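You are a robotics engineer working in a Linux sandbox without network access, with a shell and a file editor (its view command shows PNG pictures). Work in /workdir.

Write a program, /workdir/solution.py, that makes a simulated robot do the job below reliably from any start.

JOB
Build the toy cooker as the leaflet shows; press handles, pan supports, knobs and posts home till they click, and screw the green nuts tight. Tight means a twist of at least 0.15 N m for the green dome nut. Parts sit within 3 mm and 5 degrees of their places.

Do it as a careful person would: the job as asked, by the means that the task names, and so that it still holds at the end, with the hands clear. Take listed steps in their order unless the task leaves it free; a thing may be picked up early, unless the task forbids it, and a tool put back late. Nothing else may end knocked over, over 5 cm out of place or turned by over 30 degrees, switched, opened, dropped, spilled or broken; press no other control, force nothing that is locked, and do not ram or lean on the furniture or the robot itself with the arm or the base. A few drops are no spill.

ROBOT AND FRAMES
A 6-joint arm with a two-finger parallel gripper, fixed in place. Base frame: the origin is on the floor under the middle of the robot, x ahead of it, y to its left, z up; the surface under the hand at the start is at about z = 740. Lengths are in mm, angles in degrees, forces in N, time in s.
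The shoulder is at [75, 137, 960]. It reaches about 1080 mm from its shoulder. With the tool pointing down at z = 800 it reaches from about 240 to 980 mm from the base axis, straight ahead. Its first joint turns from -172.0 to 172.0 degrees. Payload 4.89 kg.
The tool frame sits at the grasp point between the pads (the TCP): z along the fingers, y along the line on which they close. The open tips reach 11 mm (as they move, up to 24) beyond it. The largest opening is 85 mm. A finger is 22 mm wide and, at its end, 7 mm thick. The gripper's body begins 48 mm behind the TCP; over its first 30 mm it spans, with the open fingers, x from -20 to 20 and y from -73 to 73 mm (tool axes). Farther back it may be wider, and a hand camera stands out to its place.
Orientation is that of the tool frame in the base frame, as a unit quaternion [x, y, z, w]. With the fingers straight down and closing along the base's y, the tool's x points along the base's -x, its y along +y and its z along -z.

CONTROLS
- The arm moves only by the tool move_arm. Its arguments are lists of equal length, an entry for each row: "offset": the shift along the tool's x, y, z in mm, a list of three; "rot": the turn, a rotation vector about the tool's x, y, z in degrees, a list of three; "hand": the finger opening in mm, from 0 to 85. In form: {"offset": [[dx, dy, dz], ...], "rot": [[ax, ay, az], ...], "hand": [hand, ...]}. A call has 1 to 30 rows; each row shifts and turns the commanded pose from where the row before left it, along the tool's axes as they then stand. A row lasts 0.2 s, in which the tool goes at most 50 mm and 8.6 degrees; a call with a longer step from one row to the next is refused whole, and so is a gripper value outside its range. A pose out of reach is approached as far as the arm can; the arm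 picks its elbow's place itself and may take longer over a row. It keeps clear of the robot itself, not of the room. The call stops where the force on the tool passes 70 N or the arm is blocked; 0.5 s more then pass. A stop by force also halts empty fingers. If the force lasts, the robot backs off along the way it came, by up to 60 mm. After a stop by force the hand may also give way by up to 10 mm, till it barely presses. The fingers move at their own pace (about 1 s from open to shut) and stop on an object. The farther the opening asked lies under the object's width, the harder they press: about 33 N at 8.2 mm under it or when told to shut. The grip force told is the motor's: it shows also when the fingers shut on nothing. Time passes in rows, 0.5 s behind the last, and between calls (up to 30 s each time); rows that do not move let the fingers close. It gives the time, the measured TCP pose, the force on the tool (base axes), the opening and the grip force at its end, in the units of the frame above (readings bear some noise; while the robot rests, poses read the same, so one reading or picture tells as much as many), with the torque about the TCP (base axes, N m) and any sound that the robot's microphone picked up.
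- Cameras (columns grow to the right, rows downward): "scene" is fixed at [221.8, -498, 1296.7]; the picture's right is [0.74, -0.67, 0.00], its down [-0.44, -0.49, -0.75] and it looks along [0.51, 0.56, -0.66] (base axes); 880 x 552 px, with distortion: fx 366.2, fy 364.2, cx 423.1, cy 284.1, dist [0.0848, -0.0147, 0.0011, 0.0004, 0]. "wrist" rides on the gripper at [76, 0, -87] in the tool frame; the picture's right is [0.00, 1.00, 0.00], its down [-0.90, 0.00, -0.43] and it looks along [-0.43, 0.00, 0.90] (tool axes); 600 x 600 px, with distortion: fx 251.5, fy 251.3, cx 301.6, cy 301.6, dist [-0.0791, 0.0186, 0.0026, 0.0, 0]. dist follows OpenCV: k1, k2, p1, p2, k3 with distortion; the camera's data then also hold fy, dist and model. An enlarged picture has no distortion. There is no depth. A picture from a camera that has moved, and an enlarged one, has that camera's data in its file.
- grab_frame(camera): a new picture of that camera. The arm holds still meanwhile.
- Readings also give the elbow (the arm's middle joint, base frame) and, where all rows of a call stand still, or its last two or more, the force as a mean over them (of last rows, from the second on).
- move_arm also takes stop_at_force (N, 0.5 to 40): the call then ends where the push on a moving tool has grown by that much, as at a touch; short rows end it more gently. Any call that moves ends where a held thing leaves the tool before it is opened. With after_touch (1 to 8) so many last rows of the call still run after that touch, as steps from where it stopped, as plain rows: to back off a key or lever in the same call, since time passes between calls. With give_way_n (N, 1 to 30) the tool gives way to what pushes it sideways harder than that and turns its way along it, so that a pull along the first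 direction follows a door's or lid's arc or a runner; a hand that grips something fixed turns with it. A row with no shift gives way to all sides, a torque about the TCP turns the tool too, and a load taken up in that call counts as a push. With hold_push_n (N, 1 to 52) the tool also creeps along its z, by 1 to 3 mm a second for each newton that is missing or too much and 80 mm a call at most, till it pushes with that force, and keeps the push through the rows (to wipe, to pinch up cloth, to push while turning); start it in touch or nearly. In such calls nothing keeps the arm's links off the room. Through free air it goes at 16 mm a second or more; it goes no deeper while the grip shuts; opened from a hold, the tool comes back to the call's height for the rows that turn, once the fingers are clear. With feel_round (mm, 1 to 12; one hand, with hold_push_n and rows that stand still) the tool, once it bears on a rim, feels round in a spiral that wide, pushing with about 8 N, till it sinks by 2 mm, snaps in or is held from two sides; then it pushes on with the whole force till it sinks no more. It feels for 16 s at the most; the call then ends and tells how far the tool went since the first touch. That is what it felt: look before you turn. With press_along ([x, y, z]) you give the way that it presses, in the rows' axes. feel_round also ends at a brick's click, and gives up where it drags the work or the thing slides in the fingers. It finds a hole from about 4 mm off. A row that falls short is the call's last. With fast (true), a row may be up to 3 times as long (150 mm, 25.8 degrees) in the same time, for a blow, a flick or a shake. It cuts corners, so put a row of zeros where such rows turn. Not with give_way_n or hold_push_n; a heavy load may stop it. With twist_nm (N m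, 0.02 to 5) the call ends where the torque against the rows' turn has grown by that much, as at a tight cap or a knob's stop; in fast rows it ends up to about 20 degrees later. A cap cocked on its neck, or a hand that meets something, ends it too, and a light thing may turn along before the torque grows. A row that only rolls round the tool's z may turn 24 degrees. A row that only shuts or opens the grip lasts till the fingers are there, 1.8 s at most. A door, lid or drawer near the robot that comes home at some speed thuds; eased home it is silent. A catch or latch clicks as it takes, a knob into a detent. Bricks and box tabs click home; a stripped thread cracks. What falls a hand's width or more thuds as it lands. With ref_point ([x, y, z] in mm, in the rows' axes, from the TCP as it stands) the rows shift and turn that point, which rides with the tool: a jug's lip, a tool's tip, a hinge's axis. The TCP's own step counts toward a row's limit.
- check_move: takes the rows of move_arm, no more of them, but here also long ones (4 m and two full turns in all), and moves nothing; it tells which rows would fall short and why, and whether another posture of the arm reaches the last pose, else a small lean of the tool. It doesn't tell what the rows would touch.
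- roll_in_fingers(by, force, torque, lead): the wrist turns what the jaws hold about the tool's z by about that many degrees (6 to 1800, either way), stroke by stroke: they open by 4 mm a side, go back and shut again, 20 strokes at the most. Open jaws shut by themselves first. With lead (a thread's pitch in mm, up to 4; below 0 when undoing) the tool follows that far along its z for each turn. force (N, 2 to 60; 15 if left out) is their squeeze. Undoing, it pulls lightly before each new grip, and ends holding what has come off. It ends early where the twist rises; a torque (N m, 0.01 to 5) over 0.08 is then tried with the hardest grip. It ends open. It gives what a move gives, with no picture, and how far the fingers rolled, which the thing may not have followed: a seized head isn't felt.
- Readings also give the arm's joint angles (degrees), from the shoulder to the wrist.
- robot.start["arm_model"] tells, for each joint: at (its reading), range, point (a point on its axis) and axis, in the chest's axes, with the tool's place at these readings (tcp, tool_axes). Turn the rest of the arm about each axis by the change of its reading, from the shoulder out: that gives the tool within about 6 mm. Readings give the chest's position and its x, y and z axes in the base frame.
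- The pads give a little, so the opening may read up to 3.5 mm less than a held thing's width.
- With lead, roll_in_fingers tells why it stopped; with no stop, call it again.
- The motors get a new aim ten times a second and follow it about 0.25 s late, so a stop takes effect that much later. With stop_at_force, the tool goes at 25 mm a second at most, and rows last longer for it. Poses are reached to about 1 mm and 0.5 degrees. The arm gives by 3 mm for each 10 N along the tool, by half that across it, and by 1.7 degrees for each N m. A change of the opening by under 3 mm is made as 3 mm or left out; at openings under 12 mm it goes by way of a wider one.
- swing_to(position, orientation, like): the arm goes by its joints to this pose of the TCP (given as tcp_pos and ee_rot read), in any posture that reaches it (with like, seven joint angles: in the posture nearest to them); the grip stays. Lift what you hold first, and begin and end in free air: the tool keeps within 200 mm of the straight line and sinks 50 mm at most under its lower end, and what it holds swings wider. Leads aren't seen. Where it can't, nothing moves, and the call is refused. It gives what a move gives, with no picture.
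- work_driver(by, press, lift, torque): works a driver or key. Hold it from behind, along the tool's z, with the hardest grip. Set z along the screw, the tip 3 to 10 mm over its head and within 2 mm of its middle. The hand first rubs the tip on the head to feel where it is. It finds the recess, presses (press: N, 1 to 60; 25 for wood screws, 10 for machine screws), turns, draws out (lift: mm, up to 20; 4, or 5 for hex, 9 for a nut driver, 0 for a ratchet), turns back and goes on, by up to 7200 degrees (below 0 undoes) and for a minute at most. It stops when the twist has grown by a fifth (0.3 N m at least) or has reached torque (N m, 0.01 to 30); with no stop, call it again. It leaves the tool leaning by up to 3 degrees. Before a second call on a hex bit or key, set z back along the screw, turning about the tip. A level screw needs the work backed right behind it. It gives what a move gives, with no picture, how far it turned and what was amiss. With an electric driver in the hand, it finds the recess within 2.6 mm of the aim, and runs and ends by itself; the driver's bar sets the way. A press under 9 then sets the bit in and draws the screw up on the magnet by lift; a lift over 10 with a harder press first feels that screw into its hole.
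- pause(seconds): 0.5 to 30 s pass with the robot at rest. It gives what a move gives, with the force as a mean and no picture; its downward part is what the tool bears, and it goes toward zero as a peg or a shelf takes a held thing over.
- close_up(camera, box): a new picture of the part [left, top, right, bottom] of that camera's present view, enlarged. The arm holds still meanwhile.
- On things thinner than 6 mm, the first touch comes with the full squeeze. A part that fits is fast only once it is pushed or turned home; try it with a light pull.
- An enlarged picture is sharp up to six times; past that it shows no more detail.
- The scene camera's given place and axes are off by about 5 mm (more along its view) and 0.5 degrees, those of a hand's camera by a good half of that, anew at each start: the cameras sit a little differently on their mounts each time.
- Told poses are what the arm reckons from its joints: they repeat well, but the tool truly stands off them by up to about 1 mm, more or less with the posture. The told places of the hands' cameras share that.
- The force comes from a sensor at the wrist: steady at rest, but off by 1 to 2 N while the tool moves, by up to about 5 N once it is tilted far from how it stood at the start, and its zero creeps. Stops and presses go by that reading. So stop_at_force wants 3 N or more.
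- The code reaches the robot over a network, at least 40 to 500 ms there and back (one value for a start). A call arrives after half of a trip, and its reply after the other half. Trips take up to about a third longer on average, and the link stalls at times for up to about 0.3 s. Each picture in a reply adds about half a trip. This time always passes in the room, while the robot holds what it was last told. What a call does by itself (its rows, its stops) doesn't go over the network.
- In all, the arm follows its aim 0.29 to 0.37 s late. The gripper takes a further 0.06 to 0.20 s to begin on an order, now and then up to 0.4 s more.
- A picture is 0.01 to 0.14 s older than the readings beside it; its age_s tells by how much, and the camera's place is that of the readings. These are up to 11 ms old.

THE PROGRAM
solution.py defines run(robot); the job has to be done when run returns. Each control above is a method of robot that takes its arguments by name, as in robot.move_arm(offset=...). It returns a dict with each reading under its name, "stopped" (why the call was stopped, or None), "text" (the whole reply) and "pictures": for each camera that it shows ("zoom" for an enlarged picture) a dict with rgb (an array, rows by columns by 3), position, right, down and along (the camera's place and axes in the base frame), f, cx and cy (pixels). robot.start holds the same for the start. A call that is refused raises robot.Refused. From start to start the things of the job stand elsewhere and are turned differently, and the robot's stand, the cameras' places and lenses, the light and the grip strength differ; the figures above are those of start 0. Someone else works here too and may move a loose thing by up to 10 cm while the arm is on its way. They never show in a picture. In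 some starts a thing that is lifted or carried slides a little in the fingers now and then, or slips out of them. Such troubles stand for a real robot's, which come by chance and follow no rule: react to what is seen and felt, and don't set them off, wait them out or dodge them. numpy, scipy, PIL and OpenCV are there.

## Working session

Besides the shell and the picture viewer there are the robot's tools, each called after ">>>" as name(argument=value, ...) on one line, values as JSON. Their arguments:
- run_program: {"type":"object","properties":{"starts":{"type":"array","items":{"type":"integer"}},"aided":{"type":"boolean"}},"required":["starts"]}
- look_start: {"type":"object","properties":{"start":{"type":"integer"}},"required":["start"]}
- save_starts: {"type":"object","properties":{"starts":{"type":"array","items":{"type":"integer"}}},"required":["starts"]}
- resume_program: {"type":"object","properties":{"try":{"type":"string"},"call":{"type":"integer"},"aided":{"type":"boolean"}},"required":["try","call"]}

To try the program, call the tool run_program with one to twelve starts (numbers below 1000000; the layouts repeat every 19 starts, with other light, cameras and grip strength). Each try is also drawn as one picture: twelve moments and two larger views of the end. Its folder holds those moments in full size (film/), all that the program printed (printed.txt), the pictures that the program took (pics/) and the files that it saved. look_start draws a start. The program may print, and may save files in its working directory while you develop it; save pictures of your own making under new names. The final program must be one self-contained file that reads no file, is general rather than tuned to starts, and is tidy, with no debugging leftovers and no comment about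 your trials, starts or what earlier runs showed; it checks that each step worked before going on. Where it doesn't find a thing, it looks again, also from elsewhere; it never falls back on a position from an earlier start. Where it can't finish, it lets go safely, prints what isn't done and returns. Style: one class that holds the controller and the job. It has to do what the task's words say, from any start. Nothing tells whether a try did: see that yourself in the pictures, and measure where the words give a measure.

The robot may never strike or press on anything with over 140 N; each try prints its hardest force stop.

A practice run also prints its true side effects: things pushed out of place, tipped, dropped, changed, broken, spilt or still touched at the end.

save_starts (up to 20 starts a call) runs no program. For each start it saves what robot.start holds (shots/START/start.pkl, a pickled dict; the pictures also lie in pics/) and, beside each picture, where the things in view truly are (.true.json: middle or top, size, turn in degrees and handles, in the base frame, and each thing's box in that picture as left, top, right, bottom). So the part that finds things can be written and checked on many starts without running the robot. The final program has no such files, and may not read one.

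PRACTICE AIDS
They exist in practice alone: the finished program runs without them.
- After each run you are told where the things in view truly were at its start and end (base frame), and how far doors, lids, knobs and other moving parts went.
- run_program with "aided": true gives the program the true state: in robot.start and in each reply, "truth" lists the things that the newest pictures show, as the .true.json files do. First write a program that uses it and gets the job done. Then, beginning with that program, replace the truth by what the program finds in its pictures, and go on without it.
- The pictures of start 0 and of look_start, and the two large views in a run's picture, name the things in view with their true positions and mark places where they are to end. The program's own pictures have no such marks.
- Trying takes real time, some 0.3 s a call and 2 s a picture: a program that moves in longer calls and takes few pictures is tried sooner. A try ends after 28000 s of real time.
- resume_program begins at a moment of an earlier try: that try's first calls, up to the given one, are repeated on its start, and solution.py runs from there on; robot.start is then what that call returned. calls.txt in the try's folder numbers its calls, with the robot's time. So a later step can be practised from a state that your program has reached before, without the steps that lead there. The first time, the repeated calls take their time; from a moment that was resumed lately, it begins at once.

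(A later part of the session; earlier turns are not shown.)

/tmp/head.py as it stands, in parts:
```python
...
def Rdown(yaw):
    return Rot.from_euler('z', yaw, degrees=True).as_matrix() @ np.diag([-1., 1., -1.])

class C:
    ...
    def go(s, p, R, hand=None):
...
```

View /workdir/w/a.png

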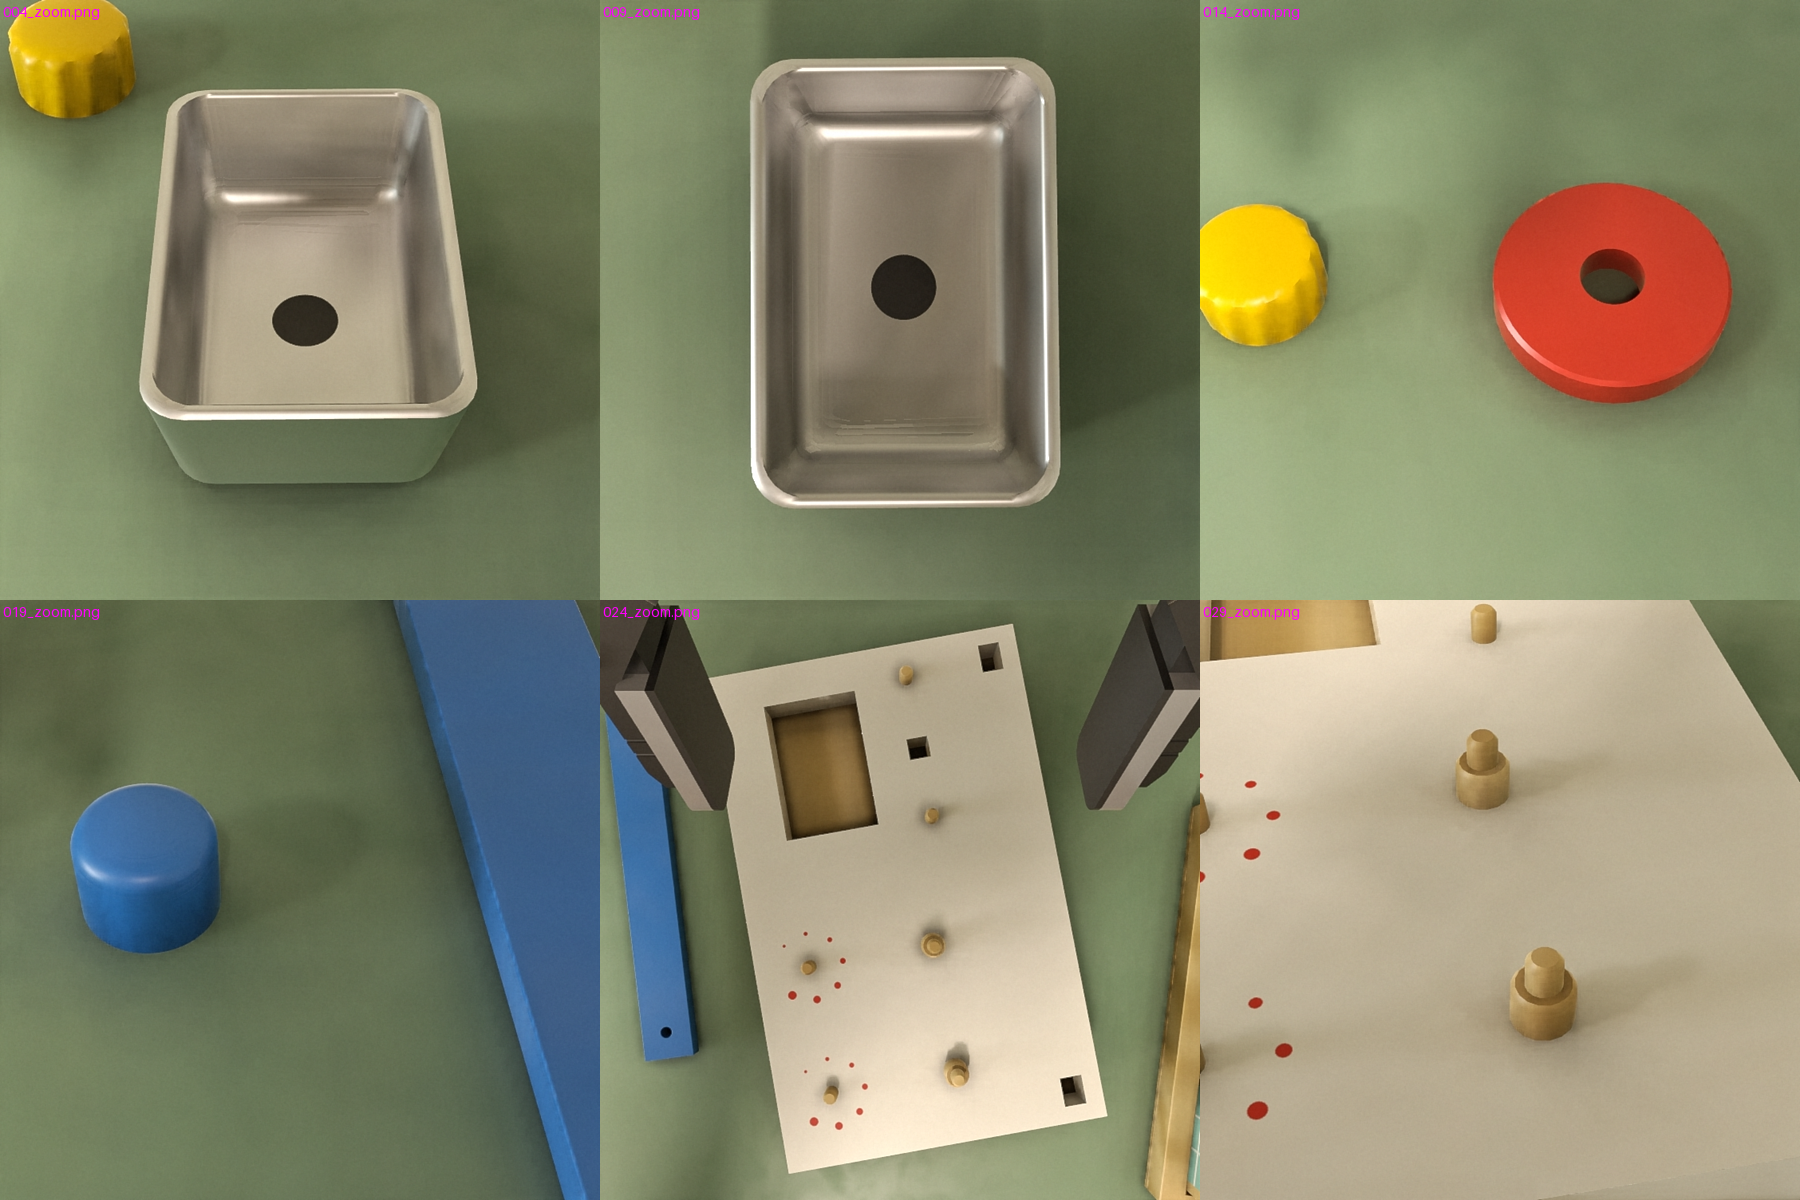

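View /workdir/w/b.png

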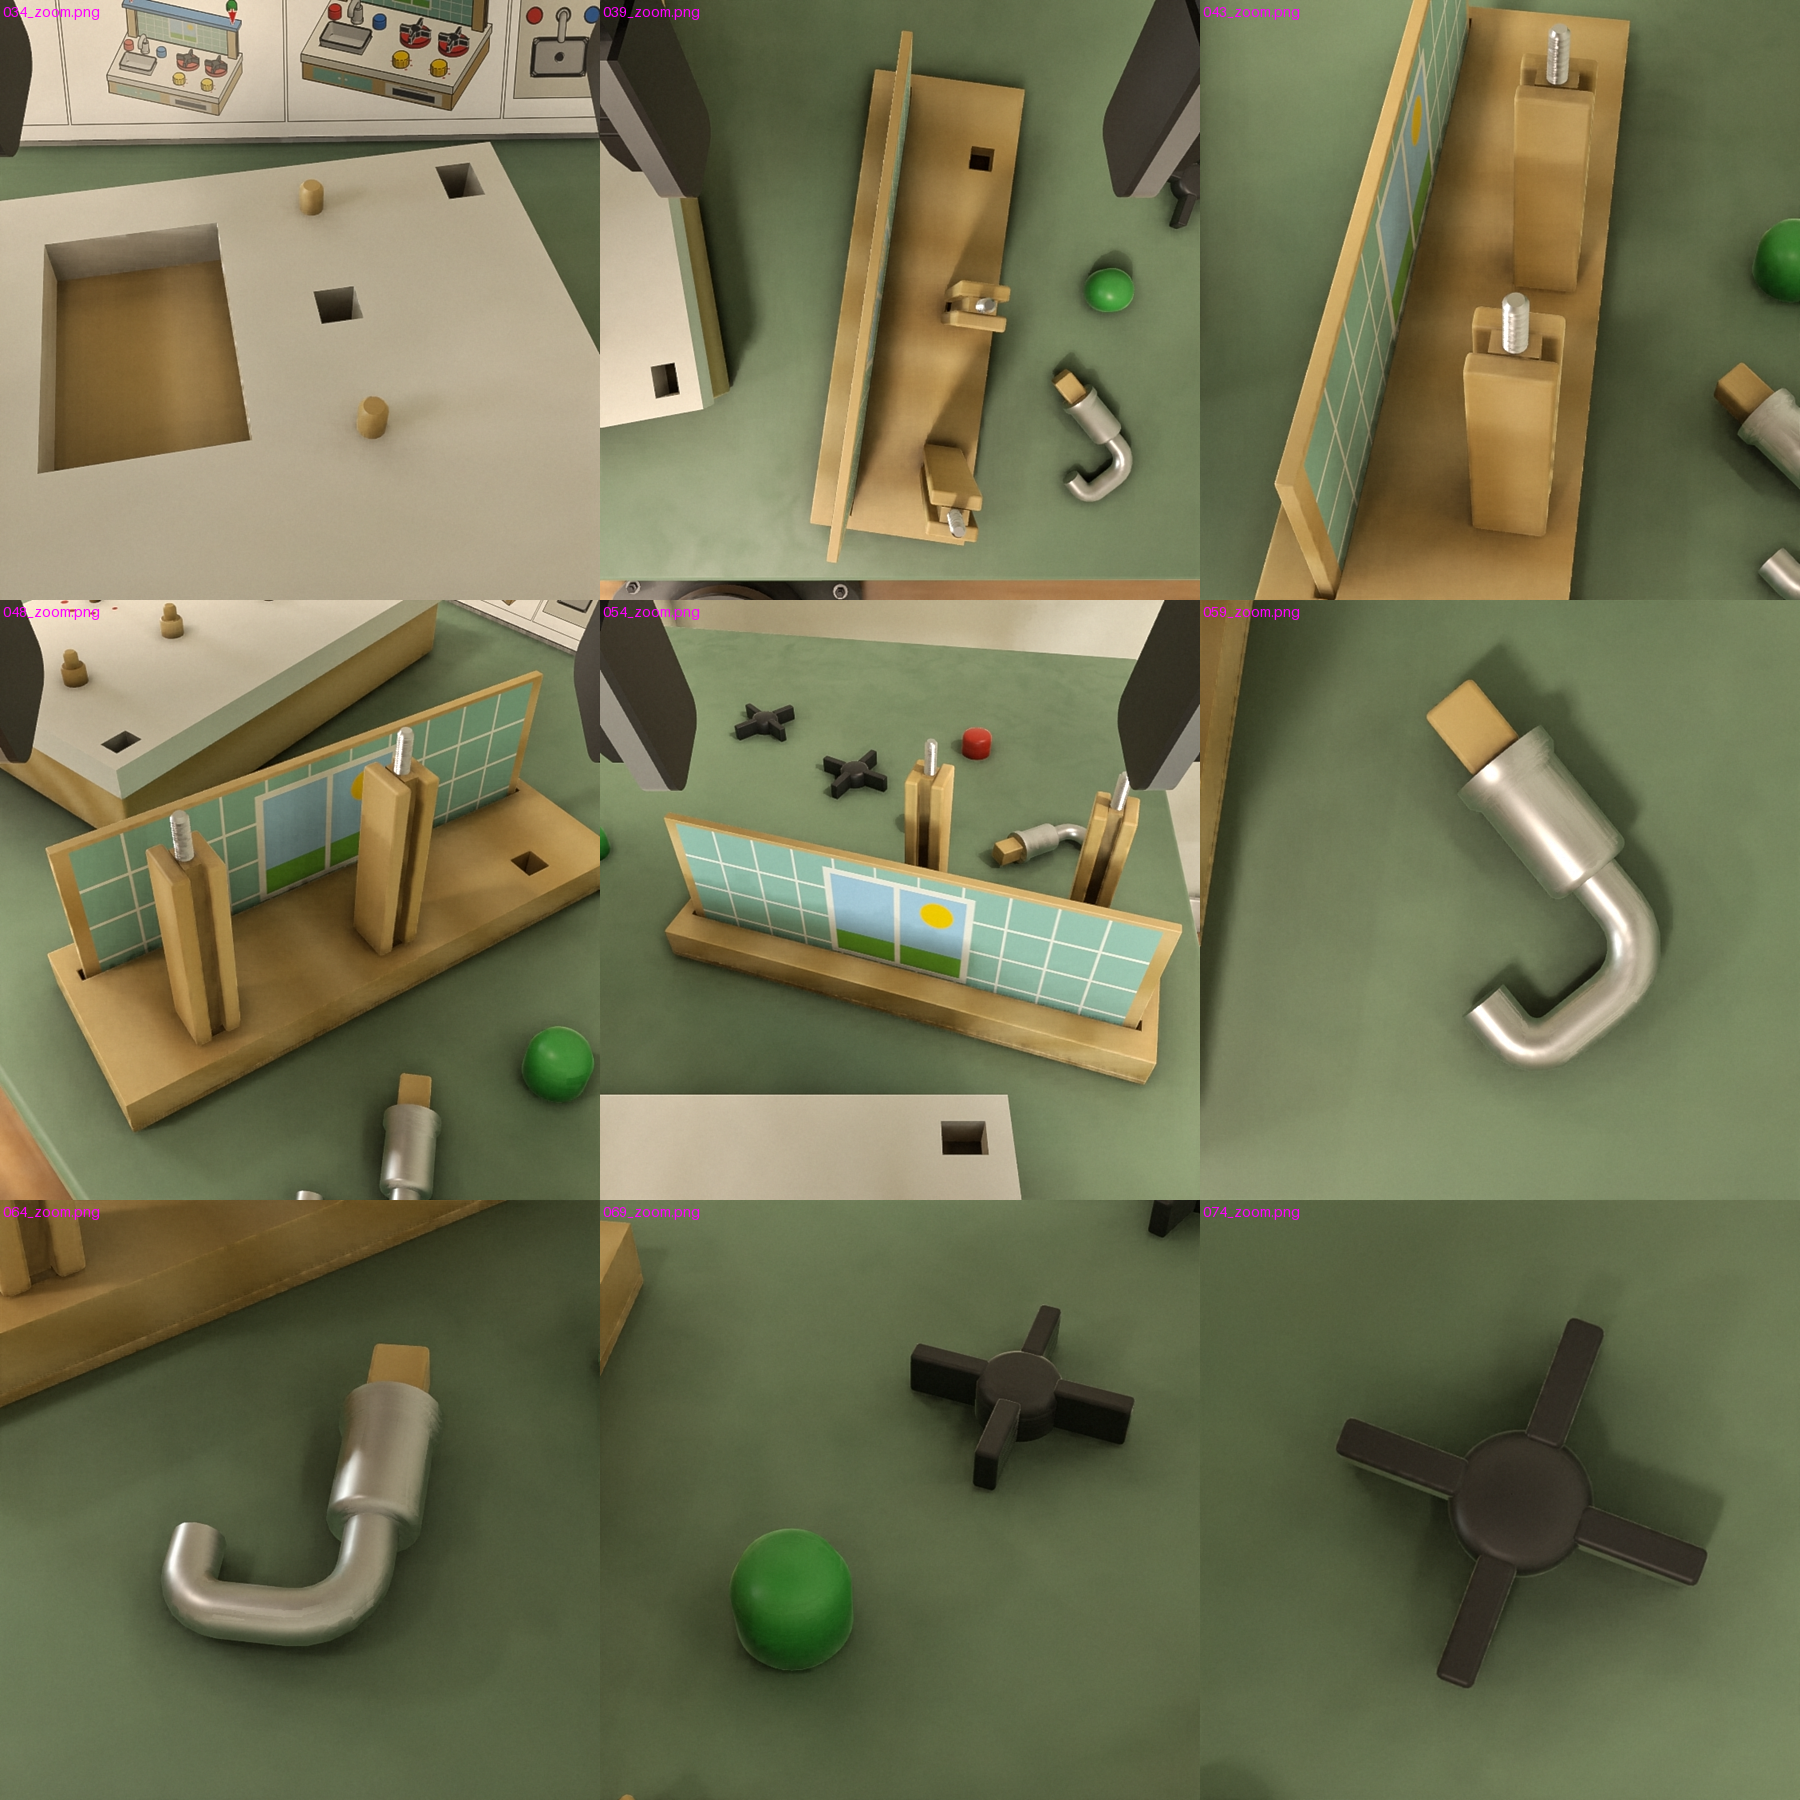

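```bash
cd /workdir; python3 -c "
import pickle,json,numpy as np
from scipy.spatial.transform import Rotation as Rot
for s in range(19):
    d=pickle.load(open(f'shots/{s}/start.pkl','rb'))
    seen={}
    for c in ['scene','wrist']:
        t=json.load(open(f'shots/{s}/pics/000_{c}.true.json'))
        for x in t['things']:
            seen[(x['name'],tuple(x['centre']))]=x
    far=[(k[0],k[1][:2],round(np.hypot(k[1][0]-60,k[1][1]))) for k in seen if np.hypot(k[1][0]-60,k[1][1])>860]
    w=d['pictures']['wrist']; R=Rot.from_quat(d['ee_rot']).as_matrix()
    sp=[(x['centre'],x['yaw'],x['tilt']) for k,x in seen.items() if 'spout' in k[0]]
    print(s,(R.T@(w['position']-d['tcp_pos'])).round(1),(R.T@w['along']).round(3),w['cx'],w['cy'],w['dist'][:2],sp,far, d['arm_model']['point'][0])
"
```

```text
0 [ 75.8   0.  -87. ] [-0.43   0.002  0.903] 301.6 301.6 [-0.0791  0.0186] [([518.0, -406.0, 748.0], -18.0, 93)] [('toy hob ring', (874.0, 402.0), 908), ('toy pan support', (771.0, -544.0), 895)] [60.0, 0.0, 0.0]
1 [ 76.4   0.4 -86.9] [-0.431  0.     0.902] 301.6 301.6 [-0.0791  0.0186] [([767.0, -523.0, 748.0], 130.0, 93)] [('toy spout', (767.0, -523.0), 879), ('blue top rail', (812.0, 502.0), 904), ('blue tap handle', (860.0, 405.0), 897), ('toy pan support', (924.0, -340.0), 928), ('toy cooker knob', (933.0, 287.0), 919), ('green dome nut', (803.0, -452.0), 870)] [60.0, 0.0, 0.0]
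2 [ 76.5  -0.2 -87.1] [-0.431  0.     0.902] 301.6 301.6 [-0.0791  0.0186] [([529.0, -426.0, 748.0], 118.0, 93)] [] [60.0, 0.0, 0.0]
3 [ 75.9  -0.1 -87.1] [-0.43   0.001  0.903] 301.6 301.6 [-0.0791  0.0186] [([551.0, -92.0, 748.0], 62.0, 93)] [('toy hob ring', (923.0, 283.0), 908), ('toy pan support', (765.0, -497.0), 863)] [60.0, 0.0, 0.0]
4 [ 76.1  -0.4 -87.1] [-0.43  -0.     0.903] 301.6 301.6 [-0.0791  0.0186] [([872.0, -26.0, 748.0], -44.0, 93)] [('toy hob ring', (916.0, 298.0), 906)] [60.0, 0.0, 0.0]
5 [ 76.5  -0.1 -86.8] [-0.429 -0.001  0.903] 301.6 301.6 [-0.0791  0.0186] [([604.0, -466.0, 748.0], -61.0, 93)] [('toy pan support', (755.0, -519.0), 867), ('toy cooker knob', (865.0, 452.0), 923)] [60.0, 0.0, 0.0]
6 [ 76.3  -0.1 -87. ] [-0.43  -0.     0.903] 301.6 301.6 [-0.0791  0.0186] [([775.0, 26.0, 748.0], -51.0, 93)] [] [60.0, 0.0, 0.0]
7 [ 76.5   0.2 -87. ] [-0.43   0.001  0.903] 301.6 301.6 [-0.0791  0.0186] [([856.0, -390.0, 748.0], -65.0, 93)] [('toy spout', (856.0, -390.0), 886), ('toy pan support', (706.0, -586.0), 872)] [60.0, 0.0, 0.0]
8 [ 76.7   0.  -86.9] [-0.429 -0.001  0.903] 301.6 301.6 [-0.0791  0.0186] [([929.0, -457.0, 748.0], -13.0, 93)] [('toy sink', (886.0, 411.0), 923), ('toy spout', (929.0, -457.0), 982), ('blue tap handle', (1049.0, 294.0), 1032), ('toy pan support', (673.0, -614.0), 868), ('green dome nut', (910.0, -577.0), 1027), ('toy pan support', (778.0, -523.0), 888)] [60.0, 0.0, 0.0]
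9 [ 75.9  -0.4 -87.2] [-0.432  0.001  0.902] 301.6 301.6 [-0.0791  0.0186] [([590.0, -206.0, 748.0], -114.0, 93)] [('toy hob ring', (929.0, 170.0), 885), ('toy cooker knob', (886.0, 443.0), 937), ('toy pan support', (950.0, -333.0), 950)] [60.0, 0.0, 0.0]
10 [ 76.1   0.3 -87. ] [-0.429 -0.001  0.904] 301.6 301.6 [-0.0791  0.0186] [([911.0, -63.0, 748.0], -85.0, 93)] [('toy hob ring', (937.0, 196.0), 899), ('toy pan support', (749.0, -576.0), 898), ('toy cooker knob', (883.0, 302.0), 877), ('toy cooker knob', (1030.0, 298.0), 1015)] [60.0, 0.0, 0.0]
11 [ 77.   -0.3 -87. ] [-0.43  -0.     0.903] 301.6 301.6 [-0.0791  0.0186] [([685.0, -517.0, 748.0], 51.0, 93)] [('green dome nut', (968.0, -323.0), 964)] [60.0, 0.0, 0.0]
12 [ 75.8   0.2 -87. ] [-0.43  -0.002  0.903] 301.6 301.6 [-0.0791  0.0186] [([840.0, -302.0, 748.0], -70.0, 93)] [('toy pan support', (872.0, -459.0), 933)] [60.0, 0.0, 0.0]
13 [ 76.   -0.2 -87. ] [-0.43  -0.001  0.903] 301.6 301.6 [-0.0791  0.0186] [([741.0, -582.0, 748.0], 76.0, 93)] [('toy spout', (741.0, -582.0), 896), ('toy hob ring', (886.0, 243.0), 861), ('toy pan support', (852.0, -472.0), 922)] [60.0, 0.0, 0.0]
14 [ 76.9   0.  -87. ] [-0.431  0.002  0.902] 301.6 301.6 [-0.0791  0.0186] [([946.0, -306.0, 748.0], 78.0, 93)] [('toy spout', (946.0, -306.0), 937), ('blue tap handle', (850.0, 378.0), 876)] [60.0, 0.0, 0.0]
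15 [ 76.    0.6 -87.2] [-0.431 -0.001  0.902] 301.6 301.6 [-0.0791  0.0186] [([540.0, -578.0, 748.0], -154.0, 93)] [('toy pan support', (848.0, -673.0), 1036), ('toy cooker knob', (936.0, 156.0), 890), ('green dome nut', (713.0, -646.0), 919), ('toy pan support', (885.0, -529.0), 980)] [60.0, 0.0, 0.0]
16 [ 75.9   0.5 -87.1] [-0.431 -0.     0.902] 301.6 301.6 [-0.0791  0.0186] [([1058.0, -238.0, 748.0], -117.0, 93)] [('toy sink', (887.0, 336.0), 893), ('toy spout', (1058.0, -238.0), 1026), ('red tap handle', (887.0, -335.0), 892), ('blue tap handle', (940.0, 427.0), 978), ('green dome nut', (847.0, -541.0), 955)] [60.0, 0.0, 0.0]
17 [ 76.5  -0.5 -86.7] [-0.43   0.001  0.903] 301.6 301.6 [-0.0791  0.0186] [([554.0, -177.0, 748.0], -144.0, 93)] [('toy sink', (911.0, 166.0), 867), ('toy hob ring', (847.0, 373.0), 871), ('red tap handle', (825.0, -457.0), 891)] [60.0, 0.0, 0.0]
18 [ 76.1  -0.2 -87.1] [-0.432  0.001  0.902] 301.6 301.6 [-0.0791  0.0186] [([908.0, -523.0, 748.0], 168.0, 93)] [('toy spout', (908.0, -523.0), 996), ('toy hob ring', (991.0, 161.0), 945), ('blue tap handle', (914.0, 281.0), 899), ('toy pan support', (804.0, -473.0), 882), ('green dome nut', (756.0, -656.0), 956)] [60.0, 0.0, 0.0]
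```

>>> save_starts(starts=[19,20,27,38,1000,123456])

```text
shots/19: start.pkl, pics/000_scene.true.json, pics/000_wrist.true.json
shots/20: start.pkl, pics/000_scene.true.json, pics/000_wrist.true.json
shots/27: start.pkl, pics/000_scene.true.json, pics/000_wrist.true.json
shots/38: start.pkl, pics/000_scene.true.json, pics/000_wrist.true.json
shots/1000: start.pkl, pics/000_scene.true.json, pics/000_wrist.true.json
shots/123456: start.pkl, pics/000_scene.true.json, pics/000_wrist.true.json
```

```bash
cd /workdir; python3 -c "
import pickle,json,numpy as np
for s in [0,19,38,1,20,8,27,12,1000,13,123456]:
    d=pickle.load(open(f'shots/{s}/start.pkl','rb'))
    seen={}
    for c in ['scene','wrist']:
        t=json.load(open(f'shots/{s}/pics/000_{c}.true.json'))
        for x in t['things']:
            seen[(x['name'],tuple(x['centre']))]=x
    g=lambda n:[(x['centre'][:2],x['yaw']) for k,x in seen.items() if k[0]==n]
    print(s,s%19,d['tcp_pos'],d['pictures']['scene']['position'].round(),d['pictures']['scene']['f'],d['pictures']['wrist']['f'],g('toy cooker body'),g('toy spout'),g('toy sink'))
d=pickle.load(open('shots/8/start.pkl','rb')); print(d['arm_model']); print(d['ee_rot'])
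d=pickle.load(open('shots/10/start.pkl','rb')); print(d['arm_model']); print(d['ee_rot'])
"
python3 - <<'EOF'
import pickle
from PIL import Image, ImageDraw
L=list(range(19))+[19,20,27,38,1000]
W=Image.new('RGB',(6*330,4*220))
for i,s in enumerate(L):
    d=pickle.load(open(f'/workdir/shots/{s}/start.pkl','rb'))
    im=Image.fromarray(d['pictures']['wrist']['rgb'][60:460]).resize((330,220))
    ImageDraw.Draw(im).text((5,5),str(s),fill=(255,0,0),font_size=20)
    W.paste(im,((i%6)*330,(i//6)*220))
W.save('/workdir/w/a.png')
EOF
```

```text
0 0 [554.7, 79.7, 1061.6] [ 222. -498. 1297.] 366.2 251.5 [([676.0, -76.0], -170.0)] [([518.0, -406.0], -18.0)] [([742.0, 265.0], -180.0)]
19 0 [540.6, 146.8, 1092.5] [ 222. -498. 1297.] 389.2 251.5 [([676.0, -77.0], -170.0)] [([518.0, -406.0], -18.0)] [([742.0, 265.0], -180.0)]
38 0 [469.5, -436.1, 1101.1] [  52. -498. 1297.] 336.2 251.5 [([676.0, -76.0], -170.0)] [([518.0, -406.0], -18.0)] [([742.0, 265.0], -180.0)]
1 1 [517.5, 214.7, 1002.4] [ 402. -648. 1297.] 411.1 251.5 [([660.0, 30.0], 61.0)] [([767.0, -523.0], 130.0)] [([743.0, 262.0], -175.0)]
20 1 [429.4, -222.8, 1015.0] [ 401. -648. 1456.] 395.2 251.5 [([660.0, 30.0], 61.0)] [([767.0, -523.0], 130.0)] [([743.0, 262.0], -175.0)]
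8 8 [514.1, -374.1, 1029.4] [  52. -498. 1297.] 360.7 251.5 [([774.0, -155.0], -8.0)] [([929.0, -457.0], -13.0)] [([886.0, 411.0], -88.0)]
27 8 [490.1, -257.8, 1059.1] [  52. -498. 1297.] 334.0 251.5 [([774.0, -155.0], -8.0)] [([929.0, -457.0], -13.0)] [([886.0, 411.0], -88.0)]
12 12 [600.8, -234.1, 1032.4] [ 401.  498. 1456.] 382.9 251.5 [([686.0, -45.0], -85.0)] [([840.0, -302.0], -70.0)] [([730.0, 252.0], -96.0)]
1000 12 [499.3, -267.8, 1095.4] [ 221. -498. 1297.] 346.3 251.5 [([686.0, -45.0], -85.0)] [([840.0, -302.0], -70.0)] [([730.0, 252.0], -96.0)]
13 13 [523.6, -169.7, 1005.3] [ 221. -648. 1296.] 372.7 251.5 [([560.0, -157.0], 152.0)] [([741.0, -582.0], 76.0)] [([670.0, 308.0], -81.0)]
123456 13 [557.0, -323.1, 1015.7] [ 221. -498. 1296.] 400.7 251.5 [([559.0, -157.0], 152.0)] [([740.0, -582.0], 76.0)] [([670.0, 308.0], -81.0)]
{'at': [-52.64, 12.88, 0.0, 92.32, 105.16, 90.02, -52.52], 'range': [[-170.0, 170.0], [-95.0, 112.0], [0.0, 0.0], [2.0, 164.0], [-66.0, 273.0], [-170.0, 170.0], [-175.0, 175.0]], 'point': [[60.0, 0.0, 0.0], [169.7, 83.7, 0.0], [169.7, 83.7, 0.0], [123.1, -71.1, 414.3], [352.6, -371.8, 311.5], [453.6, -294.7, 311.5], [514.2, -374.2, 211.4]], 'axis': [[0.0, 0.0, 1.0], [0.7949, 0.6068, 0.0], [0.0, 0.0, 0.0], [0.7949, 0.6068, 0.0], [-0.7949, -0.6068, 0.0], [-0.6068, 0.7949, 0.0007], [-0.0008, 0.0003, -1.0]], 'slides': [False, False, False, False, False, False, False], 'tcp': [514.0, -374.1, 69.4], 'tool_axes': [[-1.0, 0.0021, 0.0008], [0.0021, 1.0, 0.0003], [-0.0008, 0.0003, -1.0]]}
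[0.001, 1.0, 0.0, 0.0]
{'at': [-77.84, -5.93, 0.0, 100.28, 94.34, 90.0, -77.83], 'range': [[-170.0, 170.0], [-95.0, 112.0], [0.0, 0.0], [2.0, 164.0], [-66.0, 273.0], [-170.0, 170.0], [-175.0, 175.0]], 'point': [[60.0, 0.0, 0.0], [194.9, 29.1, 0.0], [194.9, 29.1, 0.0], [57.6, 44.4, 422.7], [139.9, -337.7, 393.0], [264.1, -311.0, 393.0], [285.1, -408.7, 293.0]], 'axis': [[0.0, 0.0, 1.0], [0.9776, 0.2106, 0.0], [0.0, 0.0, 0.0], [0.9776, 0.2106, 0.0], [-0.9776, -0.2106, 0.0], [-0.2106, 0.9776, 0.0001], [0.0, 0.0001, -1.0]], 'slides': [False, False, False, False, False, False, False], 'tcp': [285.1, -408.7, 151.0], 'tool_axes': [[-1.0, 0.0002, 0.0], [0.0002, 1.0, 0.0001], [0.0, 0.0001, -1.0]]}
[0.0, 1.0, 0.0, 0.0]
```

View /workdir/w/a.png

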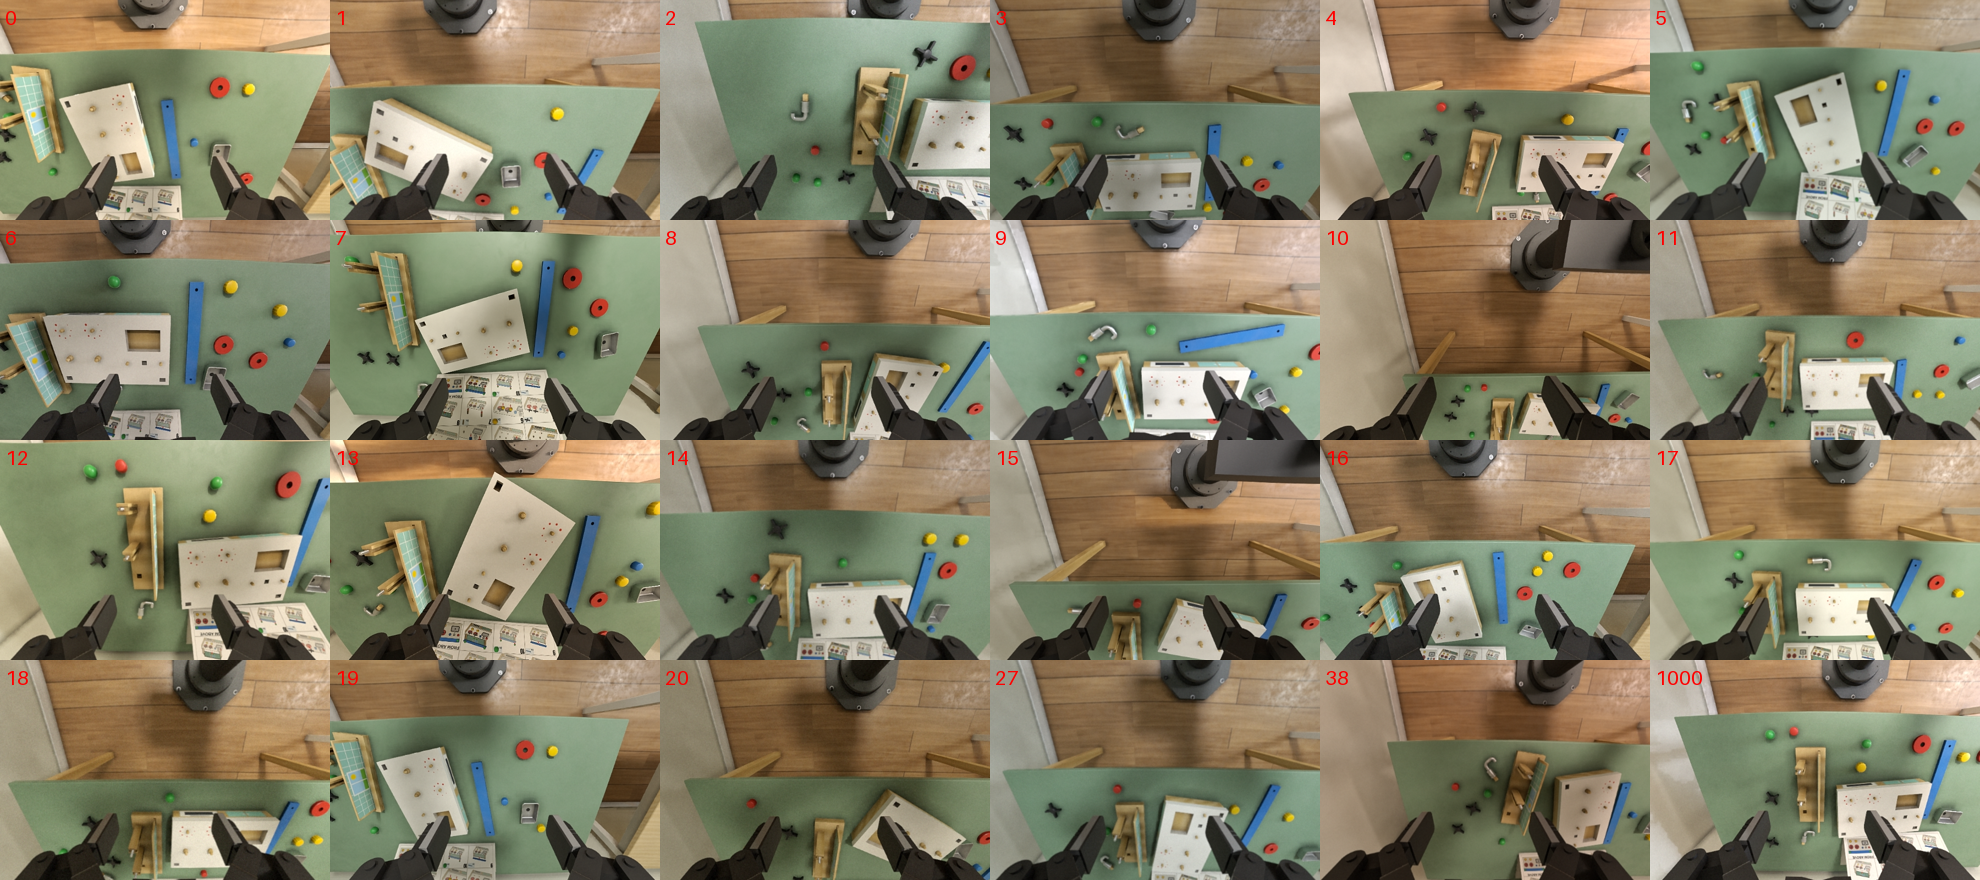

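```bash
cd /workdir; cat /tmp/head.py > solution.py; cat >> solution.py <<'EOF'
import pickle
def run(robot):
    c = C(robot)
    log = []
    def err():
        R = Rot.from_quat(c.last['ee_rot']).as_matrix()
        return (np.array(c.last['tcp_pos']) - c.p).round(2), Rot.from_matrix(R @ c.R.T).as_rotvec(degrees=True).round(2), c.last['wrist_force']
    def settle():
        e0 = err()
        c.last = robot.pause(seconds=0.6); e1 = err()
        c.last = robot.pause(seconds=0.6); e2 = err()
        print('settle', e0, e1, e2)
    def view(P, half, az, el, dist=220):
        P = np.array(P, float)
        R = Rot.from_euler('z', az, degrees=True).as_matrix() @ Rot.from_euler('y', -(64.5 - el), degrees=True).as_matrix() @ Rdown(0)
        along = R @ np.array([-0.43, 0, 0.903])
        cam = P - along * dist
        tcp = cam - R @ np.array([76, 0, -87.])
        c.go(tcp, R); settle()
        h = half / dist * 251.5
        r = robot.close_up(camera='wrist', box=[int(301 - h), int(301 - h), int(301 + h), int(301 + h)])
        log.append((r['tcp_pos'], r['ee_rot'], {k: v for k, v in r['pictures']['zoom'].items() if k != 'rgb'}))
        return r
    B = [676, -76, 800]
    r = view(B, 180, 0, 88, 300)
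    print({k: v for k, v in r.items() if k not in ('pictures',)})
    for az, el, d in [(-60, 64.5, 300), (-120, 64.5, 300), (-170, 64.5, 300), (-90, 88, 300), (0, 64.5, 330), (70, 64.5, 300), (130, 64.5, 300), (80, 88, 300), (0, 45, 300)]:
        view(B, 180, az, el, d)
    # closer, for shape
    view([750, -76, 800], 90, 0, 88, 230)
    view([600, -76, 800], 90, 0, 88, 230)
    view([600, -76, 800], 90, 60, 40, 230)
    view([750, -76, 800], 90, 60, 40, 230)
    view([750, -76, 800], 90, -60, 40, 230)
    pickle.dump(log, open('log.pkl', 'wb'))
    # finger tips on the table
    c.go([600, 230, 950], Rdown(0))
    c.go([620, 330, 800], Rdown(0)); settle()
    for w in (85, 60, 30, 0):
        c.go([620, 330, 772], Rdown(0), w); c.last = robot.pause(seconds=1.5)
        print('w', w, c.last['text'])
        r = robot.grab_frame(camera='wrist')
        r = robot.move_arm(offset=[[0, 0, 1.0]] * 30, rot=[[0, 0, 0]] * 30, hand=[w] * 30, stop_at_force=4)
        print(r['text'])
        r = robot.pause(seconds=0.6)
        print(r['text'])
        c.p = np.array(r['tcp_pos'])
        c.go([620, 330, 772], Rdown(0), w); settle()
    print([t for t in r.get('truth', [])])
EOF
```

```text
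(no output)
```

>>> run_program(starts=[0])

```text
start 0: the program crashed; ended at 5 s after 4 calls; force stops 0; side effects: none; picture: runs/007_start0/film.png
truly, at the start (base frame, mm): toy cooker body middle [676.0, -76.0, 779.0], turned -170.0 degrees; toy sink middle [742.0, 265.0, 756.0], turned -180.0 degrees; toy spout middle [518.0, -406.0, 748.0], turned -18.0 degrees; toy hob ring middle [527.0, 236.0, 745.0], turned -129.0 degrees; toy hob ring middle [874.0, 402.0, 745.0], turned 128.0 degrees; tiled back panel middle [604.0, -284.0, 788.0], turned -8.0 degrees; blue top rail middle [713.0, 104.0, 745.0], turned 8.0 degrees; red tap handle middle [583.0, -537.0, 749.0], turned 152.0 degrees; blue tap handle middle [704.0, 177.0, 749.0], turned 171.0 degrees; toy pan support middle [674.0, -479.0, 746.0], turned -21.0 degrees; toy cooker knob middle [826.0, 325.0, 749.0], turned 18.0 degrees; grooved post middle [597.0, -334.0, 807.0], turned -98.0 degrees; green dome nut middle [608.0, -425.0, 752.0], turned -90.0 degrees; toy pan support middle [771.0, -544.0, 746.0], turned -129.0 degrees; toy cooker knob middle [528.0, 320.0, 749.0], turned -115.0 degrees; grooved post middle [508.0, -321.0, 807.0], turned -98.0 degrees
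truly, at the end (base frame, mm): toy cooker body middle [676.0, -76.0, 779.0], turned -170.0 degrees; toy sink middle [742.0, 265.0, 756.0], turned -180.0 degrees; toy spout middle [518.0, -406.0, 748.0], turned -18.0 degrees; toy hob ring middle [527.0, 236.0, 745.0], turned -129.0 degrees; toy hob ring middle [874.0, 402.0, 745.0], turned 128.0 degrees; tiled back panel middle [604.0, -284.0, 788.0], turned -8.0 degrees; blue top rail middle [713.0, 104.0, 745.0], turned 8.0 degrees; red tap handle middle [583.0, -537.0, 749.0], turned 152.0 degrees; blue tap handle middle [704.0, 177.0, 749.0], turned 171.0 degrees; toy pan support middle [674.0, -479.0, 746.0], turned -21.0 degrees; toy cooker knob middle [826.0, 325.0, 749.0], turned 18.0 degrees; grooved post middle [597.0, -334.0, 807.0], turned -98.0 degrees; green dome nut middle [608.0, -425.0, 752.0], turned -90.0 degrees; toy pan support middle [771.0, -544.0, 746.0], turned -129.0 degrees; toy cooker knob middle [528.0, 320.0, 749.0], turned -115.0 degrees; grooved post middle [508.0, -321.0, 807.0], turned -98.0 degrees
settle (array([-0.43,  0.  , -1.18]), array([0.  , 0.04, 0.  ]), [-1.3, 0.4, 0.3]) (array([-0.23,  0.4 , -1.18]), array([0.  , 0.04, 0.  ]), [-1.3, 0.0, 0.4]) (array([-0.23,  0.4 , -1.18]), array([0.  , 0.04, 0.  ]), [-1.5, -0.3, 0.6])
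Traceback (most recent call last):
  File "solution.py", line 59, in run
    r = view(B, 180, 0, 88, 300)
  File "solution.py", line 56, in view
    log.append((r['tcp_pos'], r['ee_rot'], {k: v for k, v in r['pictures']['zoom'].items() if k != 'rgb'}))
                ~^^^^^^^^^^^
KeyError: 'tcp_pos'
```

```bash
cd /workdir; python3 - <<'EOF'
s=open('solution.py').read()
s=s.replace("log.append((r['tcp_pos'], r['ee_rot'],","log.append((c.last['tcp_pos'], c.last['ee_rot'],")
s=s.replace("""        print('settle', e0, e1, e2)
""","""        print('settle', e0[:2], e1[0], e2[0])
        for k in range(2):
            d = c.R.T @ (c.p - np.array(c.last['tcp_pos']))
            c.last = robot.move_arm(offset=[d.tolist(), [0, 0, 0], [0, 0, 0]], rot=[[0, 0, 0]] * 3, hand=[c.hand] * 3)
            print('   corr', err()[:2])
""")
s=s.replace("print('w', w, c.last['text'])","print('w', w, c.last['grip_width'], c.last['gripper_force'])").replace("        print(r['text'])\n        r = robot.pause","        print(r['text'][:330])\n        r = robot.pause").replace("        print(r['text'])\n","        print(r['tcp_pos'], r['wrist_force'])\n")
open('solution.py','w').write(s)
EOF
```

```text
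(no output)
```

>>> run_program(starts=[0])

```text
start 0: the program ran to its end; ended at 190 s after 136 calls; force stops 0; side effects: none; picture: runs/008_start0/film.png
truly, at the start (base frame, mm): toy cooker body middle [676.0, -76.0, 779.0], turned -170.0 degrees; toy sink middle [742.0, 265.0, 756.0], turned -180.0 degrees; toy spout middle [518.0, -406.0, 748.0], turned -18.0 degrees; toy hob ring middle [527.0, 236.0, 745.0], turned -129.0 degrees; toy hob ring middle [874.0, 402.0, 745.0], turned 128.0 degrees; tiled back panel middle [604.0, -284.0, 788.0], turned -8.0 degrees; blue top rail middle [713.0, 104.0, 745.0], turned 8.0 degrees; red tap handle middle [583.0, -537.0, 749.0], turned 152.0 degrees; blue tap handle middle [704.0, 177.0, 749.0], turned 171.0 degrees; toy pan support middle [674.0, -479.0, 746.0], turned -21.0 degrees; toy cooker knob middle [826.0, 325.0, 749.0], turned 18.0 degrees; grooved post middle [597.0, -334.0, 807.0], turned -98.0 degrees; green dome nut middle [608.0, -425.0, 752.0], turned -90.0 degrees; toy pan support middle [771.0, -544.0, 746.0], turned -129.0 degrees; toy cooker knob middle [528.0, 320.0, 749.0], turned -115.0 degrees; grooved post middle [508.0, -321.0, 807.0], turned -98.0 degrees
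truly, at the end (base frame, mm): toy cooker body middle [676.0, -76.0, 779.0], turned -170.0 degrees; toy sink middle [742.0, 265.0, 756.0], turned -180.0 degrees; toy spout middle [518.0, -406.0, 748.0], turned -18.0 degrees; toy hob ring middle [527.0, 236.0, 745.0], turned -129.0 degrees; toy hob ring middle [874.0, 402.0, 745.0], turned 128.0 degrees; tiled back panel middle [604.0, -284.0, 788.0], turned -8.0 degrees; blue top rail middle [713.0, 104.0, 745.0], turned 8.0 degrees; red tap handle middle [583.0, -537.0, 749.0], turned 152.0 degrees; blue tap handle middle [704.0, 177.0, 749.0], turned 171.0 degrees; toy pan support middle [674.0, -479.0, 746.0], turned -21.0 degrees; toy cooker knob middle [826.0, 325.0, 749.0], turned 18.0 degrees; grooved post middle [597.0, -334.0, 807.0], turned -98.0 degrees; green dome nut middle [608.0, -425.0, 752.0], turned -90.0 degrees; toy pan support middle [771.0, -544.0, 746.0], turned -129.0 degrees; toy cooker knob middle [528.0, 320.0, 749.0], turned -115.0 degrees; grooved post middle [508.0, -321.0, 807.0], turned -98.0 degrees
-0.2,  0.1]), array([-0.11,  0.  , -0.23]))
w 85 85.2 0.0
time: 138.5
tcp_pos: [619.6, 330.5, 751.3]
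ee_rot: [0.002, 1.0, -0.001, 0.0]
wrist_force: [-0.9, 0.3, 0.5]
wrist_torque: [-0.05, -0.15, 0.03]
grip_width: 85.2
gripper_force: 0.3
joint angles: [18.7, 40.2, 0.0, 97.8, 138.0, 90.0, 18.9]
elbow: [318.1, 94.9, 1285.1]
joints allow a turn about the tool's z of: [150.0, -190.0]
chest p
[619.7, 330.5, 751.3] [-0.8, 0.5, 0.5]
settle (array([ 0.1, -0.2, -0.8]), array([-0.11,  0.  , -0.23])) [ 0.1 -0.2 -0.9] [ 0.1 -0.2 -0.9]
   corr (array([0.4, 0. , 0. ]), array([-0.11,  0.  , -0.23]))
   corr (array([0.4, 0. , 0. ]), array([-0.11,  0.  , -0.23]))
w 60 60.5 0.0
time: 153.8
tcp_pos: [619.3, 330.8, 759.1]
ee_rot: [0.002, 1.0, -0.001, 0.0]
wrist_force: [-0.5, 1.0, 0.8]
wrist_torque: [-0.13, -0.07, 0.04]
grip_width: 60.5
gripper_force: 0.7
joint angles: [18.7, 39.4, 0.0, 97.7, 137.1, 90.1, 18.9]
elbow: [313.0, 92.9, 1287.9]
joints allow a turn about the tool's z of: [150.0, -190.0]
chest p
[619.4, 330.8, 759.1] [-0.5, 0.9, 0.7]
settle (array([ 0. , -0.2, -0.6]), array([-0.11,  0.  , -0.23])) [-0.2 -0.5 -0.4] [-0.2 -0.5 -0.4]
   corr (array([ 0.5,  0.2, -0.4]), array([-0.11,  0.  , -0.23]))
   corr (array([-0.2, -0.8,  0.7]), array([-0.11,  0.  , -0.23]))
w 30 30.5 0.1
time: 168.1
tcp_pos: [620.0, 329.3, 763.9]
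ee_rot: [0.002, 1.0, -0.001, -0.001]
wrist_force: [-1.0, 0.3, 0.1]
wrist_torque: [-0.06, -0.15, 0.02]
grip_width: 30.5
gripper_force: 0.1
joint angles: [18.6, 38.9, 0.0, 97.7, 136.5, 90.1, 18.8]
elbow: [311.1, 91.8, 1291.0]
joints allow a turn about the tool's z of: [150.0, -190.0]
ches
[620.0, 329.4, 763.9] [-0.7, 0.1, 0.3]
settle (array([-0.1,  0.6, -0.2]), array([-0.11,  0.  , -0.23])) [-0.1  0.4 -0.1] [-0.1  0.4 -0.1]
   corr (array([-0.1,  0.4, -0.1]), array([-0.11,  0.  , -0.23]))
   corr (array([ 0.5, -0.3,  0. ]), array([-0.11,  0.  , -0.23]))
w 0 0.0 24.4
time: 182.2
tcp_pos: [620.6, 329.7, 764.0]
ee_rot: [0.002, 1.0, -0.001, -0.001]
wrist_force: [-0.6, 0.9, 0.7]
wrist_torque: [-0.11, -0.08, 0.04]
grip_width: 0.0
gripper_force: 23.9
joint angles: [18.6, 38.9, 0.0, 97.6, 136.4, 90.1, 18.8]
elbow: [311.0, 92.0, 1290.9]
joints allow a turn about the tool's z of: [150.0, -190.0]
ches
[620.7, 329.8, 764.0] [-0.6, 1.2, 0.7]
settle (array([-0.9, -0.3, -0.1]), array([-0.11,  0.  , -0.23])) [-0.9 -0.3 -0.2] [-0.9 -0.3 -0.2]
   corr (array([ 1. ,  0. , -0.2]), array([-0.11,  0.  , -0.23]))
   corr (array([-0.7, -0.2,  1.1]), array([-0.11,  0.  , -0.23]))
[]
```

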